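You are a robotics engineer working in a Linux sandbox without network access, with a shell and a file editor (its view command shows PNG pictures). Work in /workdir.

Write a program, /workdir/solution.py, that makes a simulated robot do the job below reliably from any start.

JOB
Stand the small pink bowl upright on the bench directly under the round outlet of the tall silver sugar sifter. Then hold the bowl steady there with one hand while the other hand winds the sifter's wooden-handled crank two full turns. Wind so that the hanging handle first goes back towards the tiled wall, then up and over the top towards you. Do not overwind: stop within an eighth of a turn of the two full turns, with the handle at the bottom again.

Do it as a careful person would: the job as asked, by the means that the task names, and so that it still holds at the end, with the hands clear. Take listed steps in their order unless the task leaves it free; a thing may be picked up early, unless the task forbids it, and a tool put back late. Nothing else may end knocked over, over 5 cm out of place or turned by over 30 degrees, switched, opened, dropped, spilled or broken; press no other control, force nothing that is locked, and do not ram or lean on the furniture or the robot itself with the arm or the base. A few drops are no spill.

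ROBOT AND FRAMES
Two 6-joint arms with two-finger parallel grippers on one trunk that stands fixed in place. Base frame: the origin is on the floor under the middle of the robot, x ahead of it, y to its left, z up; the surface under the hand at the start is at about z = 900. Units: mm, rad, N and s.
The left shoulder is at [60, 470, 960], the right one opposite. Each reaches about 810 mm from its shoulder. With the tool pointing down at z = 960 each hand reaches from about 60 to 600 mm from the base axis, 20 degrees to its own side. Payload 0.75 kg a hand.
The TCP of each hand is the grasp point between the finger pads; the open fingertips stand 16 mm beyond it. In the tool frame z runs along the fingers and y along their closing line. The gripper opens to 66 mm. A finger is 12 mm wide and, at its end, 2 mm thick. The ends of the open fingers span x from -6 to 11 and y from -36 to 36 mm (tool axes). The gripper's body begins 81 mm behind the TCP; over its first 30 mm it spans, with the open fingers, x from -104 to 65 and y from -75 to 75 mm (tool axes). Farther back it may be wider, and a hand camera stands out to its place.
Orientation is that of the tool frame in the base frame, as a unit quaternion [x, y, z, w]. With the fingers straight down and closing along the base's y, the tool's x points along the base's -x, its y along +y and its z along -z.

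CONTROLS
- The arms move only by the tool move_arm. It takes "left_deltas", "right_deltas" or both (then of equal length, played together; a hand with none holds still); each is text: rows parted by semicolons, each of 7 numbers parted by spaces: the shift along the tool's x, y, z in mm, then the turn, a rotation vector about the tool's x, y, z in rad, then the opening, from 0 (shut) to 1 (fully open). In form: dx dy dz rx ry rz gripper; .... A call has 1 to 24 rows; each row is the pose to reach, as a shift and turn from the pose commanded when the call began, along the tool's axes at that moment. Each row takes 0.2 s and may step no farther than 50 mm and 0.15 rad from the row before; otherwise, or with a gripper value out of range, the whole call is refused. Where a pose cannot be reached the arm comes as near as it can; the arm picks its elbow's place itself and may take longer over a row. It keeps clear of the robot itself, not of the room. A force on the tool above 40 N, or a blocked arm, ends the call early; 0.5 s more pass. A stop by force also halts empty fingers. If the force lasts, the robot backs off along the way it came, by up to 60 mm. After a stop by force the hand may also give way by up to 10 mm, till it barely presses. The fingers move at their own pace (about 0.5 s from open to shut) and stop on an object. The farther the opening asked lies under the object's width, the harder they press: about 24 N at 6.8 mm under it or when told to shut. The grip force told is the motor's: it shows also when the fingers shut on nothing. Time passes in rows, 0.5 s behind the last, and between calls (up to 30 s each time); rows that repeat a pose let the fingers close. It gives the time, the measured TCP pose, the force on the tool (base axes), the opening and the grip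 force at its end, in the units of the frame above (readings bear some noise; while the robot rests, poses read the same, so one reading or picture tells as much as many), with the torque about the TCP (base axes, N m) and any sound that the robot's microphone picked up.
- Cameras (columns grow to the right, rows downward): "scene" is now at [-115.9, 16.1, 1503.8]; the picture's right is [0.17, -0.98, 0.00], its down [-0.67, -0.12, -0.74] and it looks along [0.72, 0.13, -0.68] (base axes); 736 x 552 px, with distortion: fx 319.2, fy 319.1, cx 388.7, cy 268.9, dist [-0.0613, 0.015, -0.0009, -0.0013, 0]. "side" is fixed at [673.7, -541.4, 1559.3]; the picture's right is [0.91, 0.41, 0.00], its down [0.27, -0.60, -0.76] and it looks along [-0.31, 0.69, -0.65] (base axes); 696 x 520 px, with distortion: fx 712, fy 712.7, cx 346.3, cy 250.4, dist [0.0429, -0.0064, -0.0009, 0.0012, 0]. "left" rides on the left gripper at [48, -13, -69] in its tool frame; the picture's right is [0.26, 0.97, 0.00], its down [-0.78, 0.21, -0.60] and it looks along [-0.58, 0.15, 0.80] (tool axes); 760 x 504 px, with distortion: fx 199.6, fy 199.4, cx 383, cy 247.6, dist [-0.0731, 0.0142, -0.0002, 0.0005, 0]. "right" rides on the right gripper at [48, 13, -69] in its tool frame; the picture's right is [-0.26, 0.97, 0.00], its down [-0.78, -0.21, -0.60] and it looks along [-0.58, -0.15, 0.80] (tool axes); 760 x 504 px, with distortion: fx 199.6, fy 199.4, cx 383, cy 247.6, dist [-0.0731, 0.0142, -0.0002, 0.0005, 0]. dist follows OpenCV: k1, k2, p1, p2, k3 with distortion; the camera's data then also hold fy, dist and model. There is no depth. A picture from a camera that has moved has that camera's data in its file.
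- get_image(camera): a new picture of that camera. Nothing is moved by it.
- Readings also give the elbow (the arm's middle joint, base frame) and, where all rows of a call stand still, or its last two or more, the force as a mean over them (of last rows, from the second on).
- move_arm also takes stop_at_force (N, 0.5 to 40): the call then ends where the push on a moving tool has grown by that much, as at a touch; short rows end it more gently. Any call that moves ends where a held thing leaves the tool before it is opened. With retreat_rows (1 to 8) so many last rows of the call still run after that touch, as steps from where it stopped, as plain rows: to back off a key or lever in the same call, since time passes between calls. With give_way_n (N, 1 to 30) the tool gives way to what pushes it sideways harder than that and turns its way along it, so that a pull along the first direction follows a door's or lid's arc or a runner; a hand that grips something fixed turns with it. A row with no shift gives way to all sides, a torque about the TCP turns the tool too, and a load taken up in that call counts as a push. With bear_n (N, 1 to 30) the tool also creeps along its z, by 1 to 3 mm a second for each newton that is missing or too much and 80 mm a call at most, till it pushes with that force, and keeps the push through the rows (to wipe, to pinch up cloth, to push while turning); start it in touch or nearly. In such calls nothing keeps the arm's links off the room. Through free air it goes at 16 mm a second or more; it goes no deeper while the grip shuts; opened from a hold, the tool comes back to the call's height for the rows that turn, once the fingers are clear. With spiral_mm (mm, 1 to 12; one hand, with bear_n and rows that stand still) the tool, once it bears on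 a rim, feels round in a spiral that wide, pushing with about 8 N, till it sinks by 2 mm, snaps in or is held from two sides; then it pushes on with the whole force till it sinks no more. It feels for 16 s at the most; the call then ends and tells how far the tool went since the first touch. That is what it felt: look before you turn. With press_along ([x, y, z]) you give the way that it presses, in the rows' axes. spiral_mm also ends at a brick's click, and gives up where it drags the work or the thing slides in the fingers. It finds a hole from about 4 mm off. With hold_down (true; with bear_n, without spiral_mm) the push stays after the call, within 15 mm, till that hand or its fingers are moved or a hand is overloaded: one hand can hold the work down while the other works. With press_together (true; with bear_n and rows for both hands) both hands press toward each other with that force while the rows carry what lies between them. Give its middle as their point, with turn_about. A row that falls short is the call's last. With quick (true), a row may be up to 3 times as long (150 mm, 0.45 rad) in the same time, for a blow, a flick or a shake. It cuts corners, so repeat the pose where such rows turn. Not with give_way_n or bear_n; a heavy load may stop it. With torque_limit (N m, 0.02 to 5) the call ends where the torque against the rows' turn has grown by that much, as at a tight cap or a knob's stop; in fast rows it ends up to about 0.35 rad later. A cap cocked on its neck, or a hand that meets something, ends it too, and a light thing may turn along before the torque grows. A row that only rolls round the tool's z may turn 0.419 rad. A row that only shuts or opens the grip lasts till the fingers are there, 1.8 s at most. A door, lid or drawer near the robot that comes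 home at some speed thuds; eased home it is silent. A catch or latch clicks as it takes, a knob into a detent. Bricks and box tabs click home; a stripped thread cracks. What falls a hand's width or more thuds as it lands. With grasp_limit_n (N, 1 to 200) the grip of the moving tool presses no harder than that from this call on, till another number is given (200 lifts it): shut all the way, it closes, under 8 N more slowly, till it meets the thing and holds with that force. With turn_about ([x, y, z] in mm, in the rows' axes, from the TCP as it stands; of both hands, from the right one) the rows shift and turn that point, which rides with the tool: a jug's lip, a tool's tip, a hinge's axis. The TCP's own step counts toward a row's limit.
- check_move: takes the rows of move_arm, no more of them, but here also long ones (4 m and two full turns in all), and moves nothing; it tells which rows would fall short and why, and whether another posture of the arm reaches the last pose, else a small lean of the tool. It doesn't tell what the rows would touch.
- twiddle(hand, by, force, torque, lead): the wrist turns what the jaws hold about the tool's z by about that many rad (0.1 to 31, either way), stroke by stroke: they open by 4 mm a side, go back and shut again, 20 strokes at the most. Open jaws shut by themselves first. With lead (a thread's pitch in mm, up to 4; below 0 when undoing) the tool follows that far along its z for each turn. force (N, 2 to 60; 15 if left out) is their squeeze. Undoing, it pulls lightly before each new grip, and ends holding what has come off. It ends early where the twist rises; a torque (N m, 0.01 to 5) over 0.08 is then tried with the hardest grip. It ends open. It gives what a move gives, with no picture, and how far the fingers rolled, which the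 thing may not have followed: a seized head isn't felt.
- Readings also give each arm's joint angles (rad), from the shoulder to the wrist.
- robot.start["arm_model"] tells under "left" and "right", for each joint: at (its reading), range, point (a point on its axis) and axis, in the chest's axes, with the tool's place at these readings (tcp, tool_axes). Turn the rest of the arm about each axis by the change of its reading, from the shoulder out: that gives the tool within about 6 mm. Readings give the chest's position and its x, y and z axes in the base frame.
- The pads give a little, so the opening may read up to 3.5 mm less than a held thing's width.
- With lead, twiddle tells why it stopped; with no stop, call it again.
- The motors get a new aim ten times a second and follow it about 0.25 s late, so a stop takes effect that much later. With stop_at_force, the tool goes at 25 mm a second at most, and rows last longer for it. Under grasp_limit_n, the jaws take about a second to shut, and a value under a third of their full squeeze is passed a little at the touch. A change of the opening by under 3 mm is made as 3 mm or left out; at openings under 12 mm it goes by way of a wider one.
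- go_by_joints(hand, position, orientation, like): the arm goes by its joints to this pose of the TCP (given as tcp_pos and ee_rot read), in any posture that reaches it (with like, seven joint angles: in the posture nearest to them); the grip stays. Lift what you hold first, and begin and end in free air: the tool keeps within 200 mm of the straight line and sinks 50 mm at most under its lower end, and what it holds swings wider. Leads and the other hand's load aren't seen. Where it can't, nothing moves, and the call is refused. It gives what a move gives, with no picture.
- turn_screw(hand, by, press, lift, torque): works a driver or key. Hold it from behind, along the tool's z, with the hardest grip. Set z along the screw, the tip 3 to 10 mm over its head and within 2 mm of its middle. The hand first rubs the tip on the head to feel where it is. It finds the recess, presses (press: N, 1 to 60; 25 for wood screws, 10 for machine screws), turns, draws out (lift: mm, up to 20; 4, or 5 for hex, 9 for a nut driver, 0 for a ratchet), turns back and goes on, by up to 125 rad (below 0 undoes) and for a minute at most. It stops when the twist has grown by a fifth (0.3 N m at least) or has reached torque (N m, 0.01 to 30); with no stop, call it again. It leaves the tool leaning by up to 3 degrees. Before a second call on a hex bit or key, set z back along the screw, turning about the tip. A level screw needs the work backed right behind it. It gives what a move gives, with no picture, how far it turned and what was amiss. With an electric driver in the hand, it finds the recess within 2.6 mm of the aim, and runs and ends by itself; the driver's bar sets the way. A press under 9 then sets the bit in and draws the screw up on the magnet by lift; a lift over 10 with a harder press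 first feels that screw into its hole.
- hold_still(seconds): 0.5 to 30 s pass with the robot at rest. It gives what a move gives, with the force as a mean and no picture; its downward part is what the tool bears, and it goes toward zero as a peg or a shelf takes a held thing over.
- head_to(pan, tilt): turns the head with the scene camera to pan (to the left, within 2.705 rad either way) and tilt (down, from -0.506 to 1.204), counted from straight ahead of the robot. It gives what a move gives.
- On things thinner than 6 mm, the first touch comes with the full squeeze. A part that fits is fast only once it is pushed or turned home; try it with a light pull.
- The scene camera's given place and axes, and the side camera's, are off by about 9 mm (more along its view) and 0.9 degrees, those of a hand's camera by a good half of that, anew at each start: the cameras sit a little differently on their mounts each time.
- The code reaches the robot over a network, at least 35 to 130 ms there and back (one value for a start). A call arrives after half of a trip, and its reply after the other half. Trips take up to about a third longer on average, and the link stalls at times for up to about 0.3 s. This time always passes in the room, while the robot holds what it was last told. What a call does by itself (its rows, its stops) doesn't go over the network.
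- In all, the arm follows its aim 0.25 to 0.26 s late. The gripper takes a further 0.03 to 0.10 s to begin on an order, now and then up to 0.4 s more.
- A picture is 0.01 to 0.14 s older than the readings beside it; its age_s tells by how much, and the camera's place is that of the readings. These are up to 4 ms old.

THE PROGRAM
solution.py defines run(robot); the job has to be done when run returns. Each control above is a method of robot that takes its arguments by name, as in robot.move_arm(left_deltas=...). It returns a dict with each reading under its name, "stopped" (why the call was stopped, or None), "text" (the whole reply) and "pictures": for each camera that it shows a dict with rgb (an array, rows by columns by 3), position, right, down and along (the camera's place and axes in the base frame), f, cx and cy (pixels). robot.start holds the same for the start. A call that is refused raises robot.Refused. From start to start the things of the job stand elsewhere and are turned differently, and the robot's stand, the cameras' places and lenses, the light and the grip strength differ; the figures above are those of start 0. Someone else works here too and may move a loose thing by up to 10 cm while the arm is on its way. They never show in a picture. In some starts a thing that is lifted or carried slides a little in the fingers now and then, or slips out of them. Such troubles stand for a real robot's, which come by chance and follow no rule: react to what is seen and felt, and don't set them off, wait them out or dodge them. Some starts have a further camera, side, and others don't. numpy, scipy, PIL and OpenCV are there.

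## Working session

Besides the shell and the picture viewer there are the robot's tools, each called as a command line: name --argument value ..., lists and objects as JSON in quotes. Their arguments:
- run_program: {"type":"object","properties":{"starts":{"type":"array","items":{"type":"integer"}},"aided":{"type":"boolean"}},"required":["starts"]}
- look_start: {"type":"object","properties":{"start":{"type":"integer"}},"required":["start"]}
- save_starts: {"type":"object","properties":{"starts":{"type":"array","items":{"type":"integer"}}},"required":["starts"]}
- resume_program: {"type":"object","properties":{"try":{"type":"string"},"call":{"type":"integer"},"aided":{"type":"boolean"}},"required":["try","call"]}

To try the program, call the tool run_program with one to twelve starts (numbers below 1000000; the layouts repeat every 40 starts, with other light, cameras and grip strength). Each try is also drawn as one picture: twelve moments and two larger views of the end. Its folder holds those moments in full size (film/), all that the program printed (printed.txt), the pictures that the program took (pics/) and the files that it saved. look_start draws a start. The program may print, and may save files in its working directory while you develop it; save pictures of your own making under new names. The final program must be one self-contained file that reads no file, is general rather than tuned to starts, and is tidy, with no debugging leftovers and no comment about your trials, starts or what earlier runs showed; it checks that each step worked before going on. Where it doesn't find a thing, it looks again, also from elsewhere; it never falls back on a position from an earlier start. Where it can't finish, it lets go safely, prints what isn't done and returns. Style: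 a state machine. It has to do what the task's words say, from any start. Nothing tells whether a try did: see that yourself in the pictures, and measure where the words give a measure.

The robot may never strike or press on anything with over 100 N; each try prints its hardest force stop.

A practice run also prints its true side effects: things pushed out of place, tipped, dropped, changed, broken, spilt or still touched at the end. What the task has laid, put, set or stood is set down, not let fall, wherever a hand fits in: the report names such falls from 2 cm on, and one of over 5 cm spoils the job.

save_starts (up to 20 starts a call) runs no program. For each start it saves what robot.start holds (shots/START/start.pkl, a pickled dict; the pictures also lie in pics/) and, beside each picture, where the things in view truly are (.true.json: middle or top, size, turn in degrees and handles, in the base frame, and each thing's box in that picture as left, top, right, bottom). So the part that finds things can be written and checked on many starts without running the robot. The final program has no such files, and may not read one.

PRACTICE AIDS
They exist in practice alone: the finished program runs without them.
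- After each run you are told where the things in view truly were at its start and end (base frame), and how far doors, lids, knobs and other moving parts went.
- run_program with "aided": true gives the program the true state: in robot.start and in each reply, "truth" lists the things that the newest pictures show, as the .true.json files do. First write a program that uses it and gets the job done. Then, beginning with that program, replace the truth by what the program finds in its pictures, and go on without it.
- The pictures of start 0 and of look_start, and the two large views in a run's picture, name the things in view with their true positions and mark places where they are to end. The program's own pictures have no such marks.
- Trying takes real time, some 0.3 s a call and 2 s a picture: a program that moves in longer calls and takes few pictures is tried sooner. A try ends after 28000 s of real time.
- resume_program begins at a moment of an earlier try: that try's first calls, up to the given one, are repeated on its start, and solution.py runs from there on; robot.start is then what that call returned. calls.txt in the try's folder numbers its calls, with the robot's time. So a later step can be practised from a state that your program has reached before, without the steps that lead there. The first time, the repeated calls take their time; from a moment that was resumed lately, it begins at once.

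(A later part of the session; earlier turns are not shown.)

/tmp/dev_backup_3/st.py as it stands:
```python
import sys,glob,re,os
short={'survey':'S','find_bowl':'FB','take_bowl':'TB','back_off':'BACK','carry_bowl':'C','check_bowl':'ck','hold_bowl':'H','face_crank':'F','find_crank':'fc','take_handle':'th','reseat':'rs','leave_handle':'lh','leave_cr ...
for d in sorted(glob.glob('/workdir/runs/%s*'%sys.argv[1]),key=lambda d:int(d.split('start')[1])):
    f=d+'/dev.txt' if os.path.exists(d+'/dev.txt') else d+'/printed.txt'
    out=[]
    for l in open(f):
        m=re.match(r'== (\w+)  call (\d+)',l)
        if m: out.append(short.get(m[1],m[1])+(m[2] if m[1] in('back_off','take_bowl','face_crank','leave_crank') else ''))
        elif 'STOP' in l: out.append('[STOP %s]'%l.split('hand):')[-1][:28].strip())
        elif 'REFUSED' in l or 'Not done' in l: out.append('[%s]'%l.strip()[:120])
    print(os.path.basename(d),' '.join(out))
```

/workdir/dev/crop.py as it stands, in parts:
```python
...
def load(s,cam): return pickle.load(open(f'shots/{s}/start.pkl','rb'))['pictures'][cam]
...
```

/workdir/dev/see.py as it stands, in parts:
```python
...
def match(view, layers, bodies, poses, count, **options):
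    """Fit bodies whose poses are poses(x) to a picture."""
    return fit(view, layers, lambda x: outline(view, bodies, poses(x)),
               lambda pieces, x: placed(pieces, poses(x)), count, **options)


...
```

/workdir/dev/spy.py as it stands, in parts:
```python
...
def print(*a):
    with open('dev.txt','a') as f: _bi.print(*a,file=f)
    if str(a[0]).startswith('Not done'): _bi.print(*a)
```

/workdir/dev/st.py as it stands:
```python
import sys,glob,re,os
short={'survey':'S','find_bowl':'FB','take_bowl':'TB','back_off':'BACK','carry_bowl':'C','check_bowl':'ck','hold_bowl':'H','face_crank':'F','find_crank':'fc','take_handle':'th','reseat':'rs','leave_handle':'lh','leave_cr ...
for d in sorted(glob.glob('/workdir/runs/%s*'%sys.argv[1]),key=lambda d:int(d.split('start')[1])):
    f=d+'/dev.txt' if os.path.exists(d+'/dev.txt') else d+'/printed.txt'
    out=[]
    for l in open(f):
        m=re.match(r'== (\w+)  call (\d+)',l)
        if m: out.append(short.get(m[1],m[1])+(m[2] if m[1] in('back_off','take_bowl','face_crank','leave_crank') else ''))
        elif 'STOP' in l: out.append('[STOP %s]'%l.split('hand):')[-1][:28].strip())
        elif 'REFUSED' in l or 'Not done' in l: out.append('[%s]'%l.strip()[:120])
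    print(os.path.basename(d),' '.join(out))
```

run_program --starts '[40,42,48,49,50,51,56,57,67,72]' --aided true

```text
start 40: the program ran to its end; ended at 228 s after 208 calls; force stops 0; side effects: none; picture: runs/031_start40/film.png
truly, at the start (base frame, mm): small bowl middle [428.0, -53.0, 928.0], turned 69.0 degrees; sugar sifter stand top [590.0, 20.0, 900.0], turned 180.0 degrees; sugar sifter crank middle [590.0, -65.0, 1033.0], turned to 0.0 degrees (shut 0.0, open 360.0); egg wash bowl middle [390.0, -200.0, 920.0], turned 180.0 degrees; plum pastry middle [369.0, 210.0, 915.0]; chilled pie in its tin middle [512.0, -200.0, 915.0], turned 180.0 degrees; poppy seed mill crank middle [590.0, 345.0, 1033.0], turned to 0.0 degrees (shut 0.0, open 360.0)
truly, at the end (base frame, mm): small bowl middle [589.0, 20.0, 928.0], turned 87.0 degrees; sugar sifter stand top [590.0, 20.0, 900.0], turned 180.0 degrees; sugar sifter crank middle [595.0, -65.0, 1033.0], turned to 724.4 degrees (shut 0.0, open 360.0); plum pastry middle [369.0, 210.0, 915.0]; egg wash bowl middle [390.0, -200.0, 920.0], turned 180.0 degrees; chilled pie in its tin middle [512.0, -200.0, 915.0], turned 180.0 degrees; poppy seed mill crank middle [590.0, 345.0, 1033.0], turned to 0.0 degrees (shut 0.0, open 360.0); rolling pin middle [530.0, -500.0, 928.0], turned -90.0 degrees; glazing brush middle [685.0, -210.0, 906.0], turned -90.0 degrees; dough ball middle [710.0, -380.0, 919.0]; small steel bowl middle [590.0, 430.0, 930.0], turned 180.0 degrees; dough ball middle [710.0, -500.0, 920.0]; baking tray middle [740.0, -500.0, 908.0], turned -90.0 degrees; nozzle drawer middle [381.0, -400.0, 697.0], slid to 0.0 (shut 0.0, open 370.0)
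truly, parts that move: sugar sifter crank turns from 0 (shut) to 360 (open) degrees: 0 at the start, 0 to 724.4 on the way, 724.4 at the end; poppy seed mill crank turns from 0 (shut) to 360 (open) degrees: 0 at the start, 0 to 0 on the way, 0 at the end; nozzle drawer slides from 0 (shut) to 370 (open) mm: 0 at the start, 0 to 0 on the way, 0 at the end

start 42: the program ran to its end; ended at 270 s after 244 calls; force stops 2, the hardest at 41 N; side effects: none; picture: runs/031_start42/film.png
truly, at the start (base frame, mm): small bowl middle [320.0, 41.0, 928.0], turned -49.0 degrees; sugar sifter stand top [590.0, 120.0, 900.0], turned 180.0 degrees; sugar sifter crank middle [590.0, 35.0, 1033.0], turned to 0.0 degrees (shut 0.0, open 360.0); egg wash bowl middle [390.0, -100.0, 920.0], turned 180.0 degrees; plum pastry middle [369.0, 310.0, 915.0]; chilled pie in its tin middle [512.0, -100.0, 915.0], turned 180.0 degrees
truly, at the end (base frame, mm): small bowl middle [594.0, 115.0, 928.0], turned 2.0 degrees; sugar sifter stand top [590.0, 120.0, 900.0], turned 180.0 degrees; sugar sifter crank middle [591.0, 35.0, 1033.0], turned to 720.7 degrees (shut 0.0, open 360.0); plum pastry middle [369.0, 310.0, 915.0]; glazing brush middle [685.0, -110.0, 906.0], turned -90.0 degrees; chilled pie in its tin middle [512.0, -100.0, 915.0], turned 180.0 degrees; poppy seed mill crank middle [590.0, 445.0, 1033.0], turned to 0.0 degrees (shut 0.0, open 360.0); dough ball middle [710.0, -280.0, 919.0]; egg wash bowl middle [390.0, -100.0, 920.0], turned 180.0 degrees; small steel bowl middle [590.0, 530.0, 930.0], turned 180.0 degrees; dough ball middle [710.0, -400.0, 920.0]; rolling pin middle [530.0, -400.0, 928.0], turned -90.0 degrees; baking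 tray middle [740.0, -400.0, 908.0], turned -90.0 degrees
truly, parts that move: sugar sifter crank turns from 0 (shut) to 360 (open) degrees: 0 at the start, 0 to 720.7 on the way, 720.7 at the end; poppy seed mill crank turns from 0 (shut) to 360 (open) degrees: 0 at the start, 0 to 0 on the way, 0 at the end; nozzle drawer slides from 0 (shut) to 370 (open) mm: 0 at the start, 0 to 0 on the way, 0 at the end

start 48: the program ran to its end; ended at 344 s after 300 calls; force stops 1, the hardest at 42 N; side effects: none; picture: runs/031_start48/film.png
truly, at the start (base frame, mm): small bowl middle [380.0, 189.0, 928.0], turned 65.0 degrees; sugar sifter stand top [640.0, 120.0, 900.0], turned 180.0 degrees; sugar sifter crank middle [640.0, 35.0, 1033.0], turned to 0.0 degrees (shut 0.0, open 360.0); egg wash bowl middle [440.0, -100.0, 920.0], turned 180.0 degrees; plum pastry middle [419.0, 310.0, 915.0]; chilled pie in its tin middle [562.0, -100.0, 915.0], turned 180.0 degrees; poppy seed mill crank middle [640.0, 445.0, 1033.0], turned to 0.0 degrees (shut 0.0, open 360.0)
truly, at the end (base frame, mm): small bowl middle [636.0, 119.0, 928.0], turned 98.0 degrees; sugar sifter stand top [640.0, 120.0, 900.0], turned 180.0 degrees; sugar sifter crank middle [640.0, 35.0, 1033.0], turned to 719.8 degrees (shut 0.0, open 360.0); plum pastry middle [419.0, 310.0, 915.0]; rolling pin middle [580.0, -400.0, 928.0], turned -90.0 degrees; egg wash bowl middle [440.0, -100.0, 920.0], turned 180.0 degrees; poppy seed mill crank middle [640.0, 445.0, 1033.0], turned to 0.0 degrees (shut 0.0, open 360.0); chilled pie in its tin middle [562.0, -100.0, 915.0], turned 180.0 degrees; dough ball middle [760.0, -280.0, 919.0]; small steel bowl middle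 [640.0, 530.0, 930.0], turned 180.0 degrees; dough ball middle [760.0, -400.0, 920.0]; glazing brush middle [735.0, -110.0, 906.0], turned -90.0 degrees; nozzle drawer middle [431.0, -300.0, 697.0], slid to 0.0 (shut 0.0, open 370.0); baking tray middle [790.0, -400.0, 908.0], turned -90.0 degrees; dough ball middle [760.0, -520.0, 919.0]
truly, parts that move: sugar sifter crank turns from 0 (shut) to 360 (open) degrees: 0 at the start, 0 to 719.8 on the way, 719.8 at the end; poppy seed mill crank turns from 0 (shut) to 360 (open) degrees: 0 at the start, 0 to 0 on the way, 0 at the end; nozzle drawer slides from 0 (shut) to 370 (open) mm: 0 at the start, 0 to 0 on the way, 0 at the end

start 49: the program ran to its end; ended at 243 s after 207 calls; force stops 0; side effects: none; picture: runs/031_start49/film.png
truly, at the start (base frame, mm): small bowl middle [312.0, 144.0, 928.0], turned 83.0 degrees; sugar sifter stand top [590.0, 70.0, 900.0], turned -180.0 degrees; sugar sifter crank middle [590.0, -15.0, 1033.0], turned to 0.0 degrees (shut 0.0, open 360.0); plum pastry middle [369.0, 260.0, 915.0]; egg wash bowl middle [390.0, -150.0, 920.0], turned 180.0 degrees; chilled pie in its tin middle [512.0, -150.0, 915.0], turned 180.0 degrees; poppy seed mill crank middle [590.0, 395.0, 1033.0], turned to 0.0 degrees (shut 0.0, open 360.0)
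truly, at the end (base frame, mm): small bowl middle [592.0, 69.0, 928.0], turned 115.0 degrees; sugar sifter stand top [590.0, 70.0, 900.0], turned -180.0 degrees; sugar sifter crank middle [590.0, -15.0, 1033.0], turned to 720.4 degrees (shut 0.0, open 360.0); plum pastry middle [369.0, 260.0, 915.0]; egg wash bowl middle [390.0, -150.0, 920.0], turned 180.0 degrees; chilled pie in its tin middle [512.0, -150.0, 915.0], turned 180.0 degrees; poppy seed mill crank middle [590.0, 395.0, 1033.0], turned to 0.0 degrees (shut 0.0, open 360.0); rolling pin middle [530.0, -450.0, 928.0], turned -90.0 degrees; dough ball middle [710.0, -330.0, 919.0]; small steel bowl middle [590.0, 480.0, 930.0], turned 180.0 degrees; glazing brush middle [685.0, -160.0, 906.0], turned -90.0 degrees; dough ball middle [710.0, -450.0, 920.0]; baking tray middle [740.0, -450.0, 908.0], turned -90.0 degrees; nozzle drawer middle [381.0, -350.0, 697.0], slid to 0.0 (shut 0.0, open 370.0)
truly, parts that move: sugar sifter crank turns from 0 (shut) to 360 (open) degrees: 0 at the start, -0.1 to 720.4 on the way, 720.4 at the end; poppy seed mill crank turns from 0 (shut) to 360 (open) degrees: 0 at the start, 0 to 0 on the way, 0 at the end; nozzle drawer slides from 0 (shut) to 370 (open) mm: 0 at the start, 0 to 0 on the way, 0 at the end

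start 50: the program ran to its end; ended at 236 s after 212 calls; force stops 0; side effects: none; picture: runs/031_start50/film.png
truly, at the start (base frame, mm): small bowl middle [391.0, -53.0, 928.0], turned 74.0 degrees; sugar sifter stand top [640.0, 20.0, 900.0], turned 180.0 degrees; sugar sifter crank middle [640.0, -65.0, 1033.0], turned to 0.0 degrees (shut 0.0, open 360.0); egg wash bowl middle [440.0, -200.0, 920.0], turned 180.0 degrees; plum pastry middle [419.0, 210.0, 915.0]; chilled pie in its tin middle [562.0, -200.0, 915.0], turned 180.0 degrees
truly, at the end (base frame, mm): small bowl middle [639.0, 16.0, 928.0], turned 91.0 degrees; sugar sifter stand top [640.0, 20.0, 900.0], turned 180.0 degrees; sugar sifter crank middle [640.0, -65.0, 1033.0], turned to 720.2 degrees (shut 0.0, open 360.0); plum pastry middle [419.0, 210.0, 915.0]; egg wash bowl middle [440.0, -200.0, 920.0], turned 180.0 degrees; chilled pie in its tin middle [562.0, -200.0, 915.0], turned 180.0 degrees; poppy seed mill crank middle [640.0, 345.0, 1033.0], turned to 0.0 degrees (shut 0.0, open 360.0); rolling pin middle [580.0, -500.0, 928.0], turned -90.0 degrees; small steel bowl middle [640.0, 430.0, 930.0], turned 180.0 degrees; glazing brush middle [735.0, -210.0, 906.0], turned -90.0 degrees; dough ball middle [760.0, -380.0, 919.0]; dough ball middle [760.0, -500.0, 920.0]; nozzle drawer middle [431.0, -400.0, 697.0], slid to 0.0 (shut 0.0, open 370.0)
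truly, parts that move: sugar sifter crank turns from 0 (shut) to 360 (open) degrees: 0 at the start, 0 to 720.2 on the way, 720.2 at the end; poppy seed mill crank turns from 0 (shut) to 360 (open) degrees: 0 at the start, 0 to 0 on the way, 0 at the end; nozzle drawer slides from 0 (shut) to 370 (open) mm: 0 at the start, 0 to 0 on the way, 0 at the end

start 51: the program ran to its end; ended at 259 s after 236 calls; force stops 0; side effects: none; picture: runs/031_start51/film.png
truly, at the start (base frame, mm): small bowl middle [404.0, 3.0, 928.0], turned 76.0 degrees; sugar sifter stand top [640.0, 70.0, 900.0], turned -180.0 degrees; sugar sifter crank middle [640.0, -15.0, 1033.0], turned to 0.0 degrees (shut 0.0, open 360.0); egg wash bowl middle [440.0, -150.0, 920.0], turned 180.0 degrees; plum pastry middle [419.0, 260.0, 915.0]; chilled pie in its tin middle [562.0, -150.0, 915.0], turned 180.0 degrees
truly, at the end (base frame, mm): small bowl middle [644.0, 72.0, 928.0], turned 90.0 degrees; sugar sifter stand top [640.0, 70.0, 900.0], turned -180.0 degrees; sugar sifter crank middle [639.0, -15.0, 1033.0], turned to 719.5 degrees (shut 0.0, open 360.0); plum pastry middle [419.0, 260.0, 915.0]; egg wash bowl middle [440.0, -150.0, 920.0], turned 180.0 degrees; poppy seed mill crank middle [640.0, 395.0, 1033.0], turned to 0.0 degrees (shut 0.0, open 360.0); chilled pie in its tin middle [562.0, -150.0, 915.0], turned 180.0 degrees; rolling pin middle [580.0, -450.0, 928.0], turned -90.0 degrees; small steel bowl middle [640.0, 480.0, 930.0], turned 180.0 degrees; dough ball middle [760.0, -330.0, 919.0]; glazing brush middle [735.0, -160.0, 906.0], turned -90.0 degrees; nozzle drawer middle [431.0, -350.0, 697.0], slid to 0.0 (shut 0.0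, open 370.0); dough ball middle [760.0, -450.0, 920.0]
truly, parts that move: sugar sifter crank turns from 0 (shut) to 360 (open) degrees: 0 at the start, 0 to 719.5 on the way, 719.5 at the end; poppy seed mill crank turns from 0 (shut) to 360 (open) degrees: 0 at the start, 0 to 0 on the way, 0 at the end; nozzle drawer slides from 0 (shut) to 370 (open) mm: 0 at the start, 0 to 0 on the way, 0 at the end

start 56: the program ran to its end; ended at 277 s after 234 calls; force stops 1, the hardest at 40 N; side effects: none; picture: runs/031_start56/film.png
truly, at the start (base frame, mm): small bowl middle [351.0, 135.0, 928.0], turned 16.0 degrees; sugar sifter stand top [590.0, 120.0, 900.0], turned -180.0 degrees; sugar sifter crank middle [590.0, 35.0, 1033.0], turned to 0.0 degrees (shut 0.0, open 360.0); egg wash bowl middle [390.0, -100.0, 920.0], turned 180.0 degrees; plum pastry middle [369.0, 310.0, 915.0]; chilled pie in its tin middle [512.0, -100.0, 915.0], turned 180.0 degrees; poppy seed mill crank middle [590.0, 445.0, 1033.0], turned to 0.0 degrees (shut 0.0, open 360.0)
truly, at the end (base frame, mm): small bowl middle [592.0, 118.0, 928.0], turned 50.0 degrees; sugar sifter stand top [590.0, 120.0, 900.0], turned -180.0 degrees; sugar sifter crank middle [590.0, 35.0, 1033.0], turned to 720.1 degrees (shut 0.0, open 360.0); plum pastry middle [369.0, 310.0, 915.0]; rolling pin middle [530.0, -400.0, 928.0], turned -90.0 degrees; poppy seed mill crank middle [590.0, 445.0, 1033.0], turned to 0.0 degrees (shut 0.0, open 360.0); egg wash bowl middle [390.0, -100.0, 920.0], turned 180.0 degrees; chilled pie in its tin middle [512.0, -100.0, 915.0], turned 180.0 degrees; dough ball middle [710.0, -280.0, 919.0]; dough ball middle [710.0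, -400.0, 920.0]; small steel bowl middle [590.0, 530.0, 930.0], turned 180.0 degrees; baking tray middle [740.0, -400.0, 908.0], turned -90.0 degrees; glazing brush middle [685.0, -110.0, 906.0], turned -90.0 degrees; dough ball middle [710.0, -520.0, 919.0]; nozzle drawer middle [381.0, -300.0, 697.0], slid to 0.0 (shut 0.0, open 370.0)
truly, parts that move: sugar sifter crank turns from 0 (shut) to 360 (open) degrees: 0 at the start, -0.3 to 720.1 on the way, 720.1 at the end; poppy seed mill crank turns from 0 (shut) to 360 (open) degrees: 0 at the start, 0 to 0 on the way, 0 at the end; nozzle drawer slides from 0 (shut) to 370 (open) mm: 0 at the start, 0 to 0 on the way, 0 at the end

start 57: the program ran to its end; ended at 251 s after 225 calls; force stops 1, the hardest at 40 N; side effects: none; picture: runs/031_start57/film.png
truly, at the start (base frame, mm): small bowl middle [439.0, 63.0, 928.0], turned 22.0 degrees; sugar sifter stand top [640.0, 70.0, 900.0], turned 180.0 degrees; sugar sifter crank middle [640.0, -15.0, 1033.0], turned to 0.0 degrees (shut 0.0, open 360.0); egg wash bowl middle [440.0, -150.0, 920.0], turned 180.0 degrees; plum pastry middle [419.0, 260.0, 915.0]; chilled pie in its tin middle [562.0, -150.0, 915.0], turned 180.0 degrees
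truly, at the end (base frame, mm): small bowl middle [645.0, 71.0, 928.0], turned 49.0 degrees; sugar sifter stand top [640.0, 70.0, 900.0], turned 180.0 degrees; sugar sifter crank middle [637.0, -15.0, 1033.0], turned to 717.6 degrees (shut 0.0, open 360.0); plum pastry middle [419.0, 260.0, 915.0]; egg wash bowl middle [440.0, -150.0, 920.0], turned 180.0 degrees; poppy seed mill crank middle [640.0, 395.0, 1033.0], turned to 0.0 degrees (shut 0.0, open 360.0); rolling pin middle [580.0, -450.0, 928.0], turned -90.0 degrees; chilled pie in its tin middle [562.0, -150.0, 915.0], turned 180.0 degrees; dough ball middle [760.0, -330.0, 919.0]; small steel bowl middle [640.0, 480.0, 930.0], turned 180.0 degrees; glazing brush middle [735.0, -160.0, 906.0], turned -90.0 degrees; dough ball middle [760.0, -450.0, 920.0]; nozzle drawer middle [431.0, -350.0, 697.0], slid to 0.0 (shut 0.0, open 370.0); baking tray middle [790.0, -450.0, 908.0], turned -90.0 degrees; dough ball middle [760.0, -570.0, 919.0]
truly, parts that move: sugar sifter crank turns from 0 (shut) to 360 (open) degrees: 0 at the start, 0 to 717.6 on the way, 717.6 at the end; poppy seed mill crank turns from 0 (shut) to 360 (open) degrees: 0 at the start, 0 to 0 on the way, 0 at the end; nozzle drawer slides from 0 (shut) to 370 (open) mm: 0 at the start, 0 to 0 on the way, 0 at the end

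start 67: the program ran to its end; ended at 280 s after 243 calls; force stops 0; side effects: none; picture: runs/031_start67/film.png
truly, at the start (base frame, mm): small bowl middle [432.0, 100.0, 928.0], turned 107.0 degrees; sugar sifter stand top [640.0, 120.0, 900.0], turned -180.0 degrees; sugar sifter crank middle [640.0, 35.0, 1033.0], turned to 0.0 degrees (shut 0.0, open 360.0); egg wash bowl middle [440.0, -100.0, 920.0], turned 180.0 degrees; plum pastry middle [419.0, 310.0, 915.0]; chilled pie in its tin middle [562.0, -100.0, 915.0], turned 180.0 degrees
truly, at the end (base frame, mm): small bowl middle [637.0, 121.0, 928.0], turned 120.0 degrees; sugar sifter stand top [640.0, 120.0, 900.0], turned -180.0 degrees; sugar sifter crank middle [638.0, 35.0, 1033.0], turned to 718.2 degrees (shut 0.0, open 360.0); plum pastry middle [419.0, 310.0, 915.0]; rolling pin middle [580.0, -400.0, 928.0], turned -90.0 degrees; poppy seed mill crank middle [640.0, 445.0, 1033.0], turned to 0.0 degrees (shut 0.0, open 360.0); egg wash bowl middle [440.0, -100.0, 920.0], turned 180.0 degrees; chilled pie in its tin middle [562.0, -100.0, 915.0], turned 180.0 degrees; small steel bowl middle [640.0, 530.0, 930.0], turned 180.0 degrees; dough ball middle [760.0, -280.0, 919.0]; dough ball middle [760.0, -400.0, 920.0]; glazing brush middle [735.0, -110.0, 906.0], turned -90.0 degrees; nozzle drawer middle [431.0, -300.0, 697.0], slid to 0.0 (shut 0.0, open 370.0); baking tray middle [790.0, -400.0, 908.0], turned -90.0 degrees; dough ball middle [760.0, -520.0, 919.0]
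truly, parts that move: sugar sifter crank turns from 0 (shut) to 360 (open) degrees: 0 at the start, -1.2 to 718.3 on the way, 718.2 at the end; poppy seed mill crank turns from 0 (shut) to 360 (open) degrees: 0 at the start, 0 to 0 on the way, 0 at the end; nozzle drawer slides from 0 (shut) to 370 (open) mm: 0 at the start, 0 to 0 on the way, 0 at the end

start 72: the program ran to its end; ended at 317 s after 273 calls; force stops 2, the hardest at 52 N; side effects: none; picture: runs/031_start72/film.png
truly, at the start (base frame, mm): small bowl middle [525.0, 46.0, 928.0], turned -155.0 degrees; sugar sifter stand top [640.0, 120.0, 900.0], turned 180.0 degrees; sugar sifter crank middle [640.0, 35.0, 1033.0], turned to 0.0 degrees (shut 0.0, open 360.0); egg wash bowl middle [440.0, -100.0, 920.0], turned 180.0 degrees; plum pastry middle [419.0, 310.0, 915.0]; chilled pie in its tin middle [562.0, -100.0, 915.0], turned 180.0 degrees
truly, at the end (base frame, mm): small bowl middle [638.0, 128.0, 928.0], turned -126.0 degrees; sugar sifter stand top [640.0, 120.0, 900.0], turned 180.0 degrees; sugar sifter crank middle [641.0, 35.0, 1033.0], turned to 721.2 degrees (shut 0.0, open 360.0); plum pastry middle [419.0, 310.0, 915.0]; glazing brush middle [735.0, -110.0, 906.0], turned -90.0 degrees; poppy seed mill crank middle [640.0, 445.0, 1033.0], turned to 0.0 degrees (shut 0.0, open 360.0); chilled pie in its tin middle [562.0, -100.0, 915.0], turned 180.0 degrees; dough ball middle [760.0, -280.0, 919.0]; egg wash bowl middle [440.0, -100.0, 920.0], turned 180.0 degrees; small steel bowl middle [640.0, 530.0, 930.0], turned 180.0 degrees; dough ball middle [760.0, -400.0, 920.0]; rolling pin middle [580.0, -400.0, 928.0], turned -90.0 degrees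; baking tray middle [790.0, -400.0, 908.0], turned -90.0 degrees
truly, parts that move: sugar sifter crank turns from 0 (shut) to 360 (open) degrees: 0 at the start, -5.1 to 721.2 on the way, 721.2 at the end; poppy seed mill crank turns from 0 (shut) to 360 (open) degrees: 0 at the start, 0 to 0 on the way, 0 at the end; nozzle drawer slides from 0 (shut) to 370 (open) mm: 0 at the start, 0 to 0 on the way, 0 at the end
```

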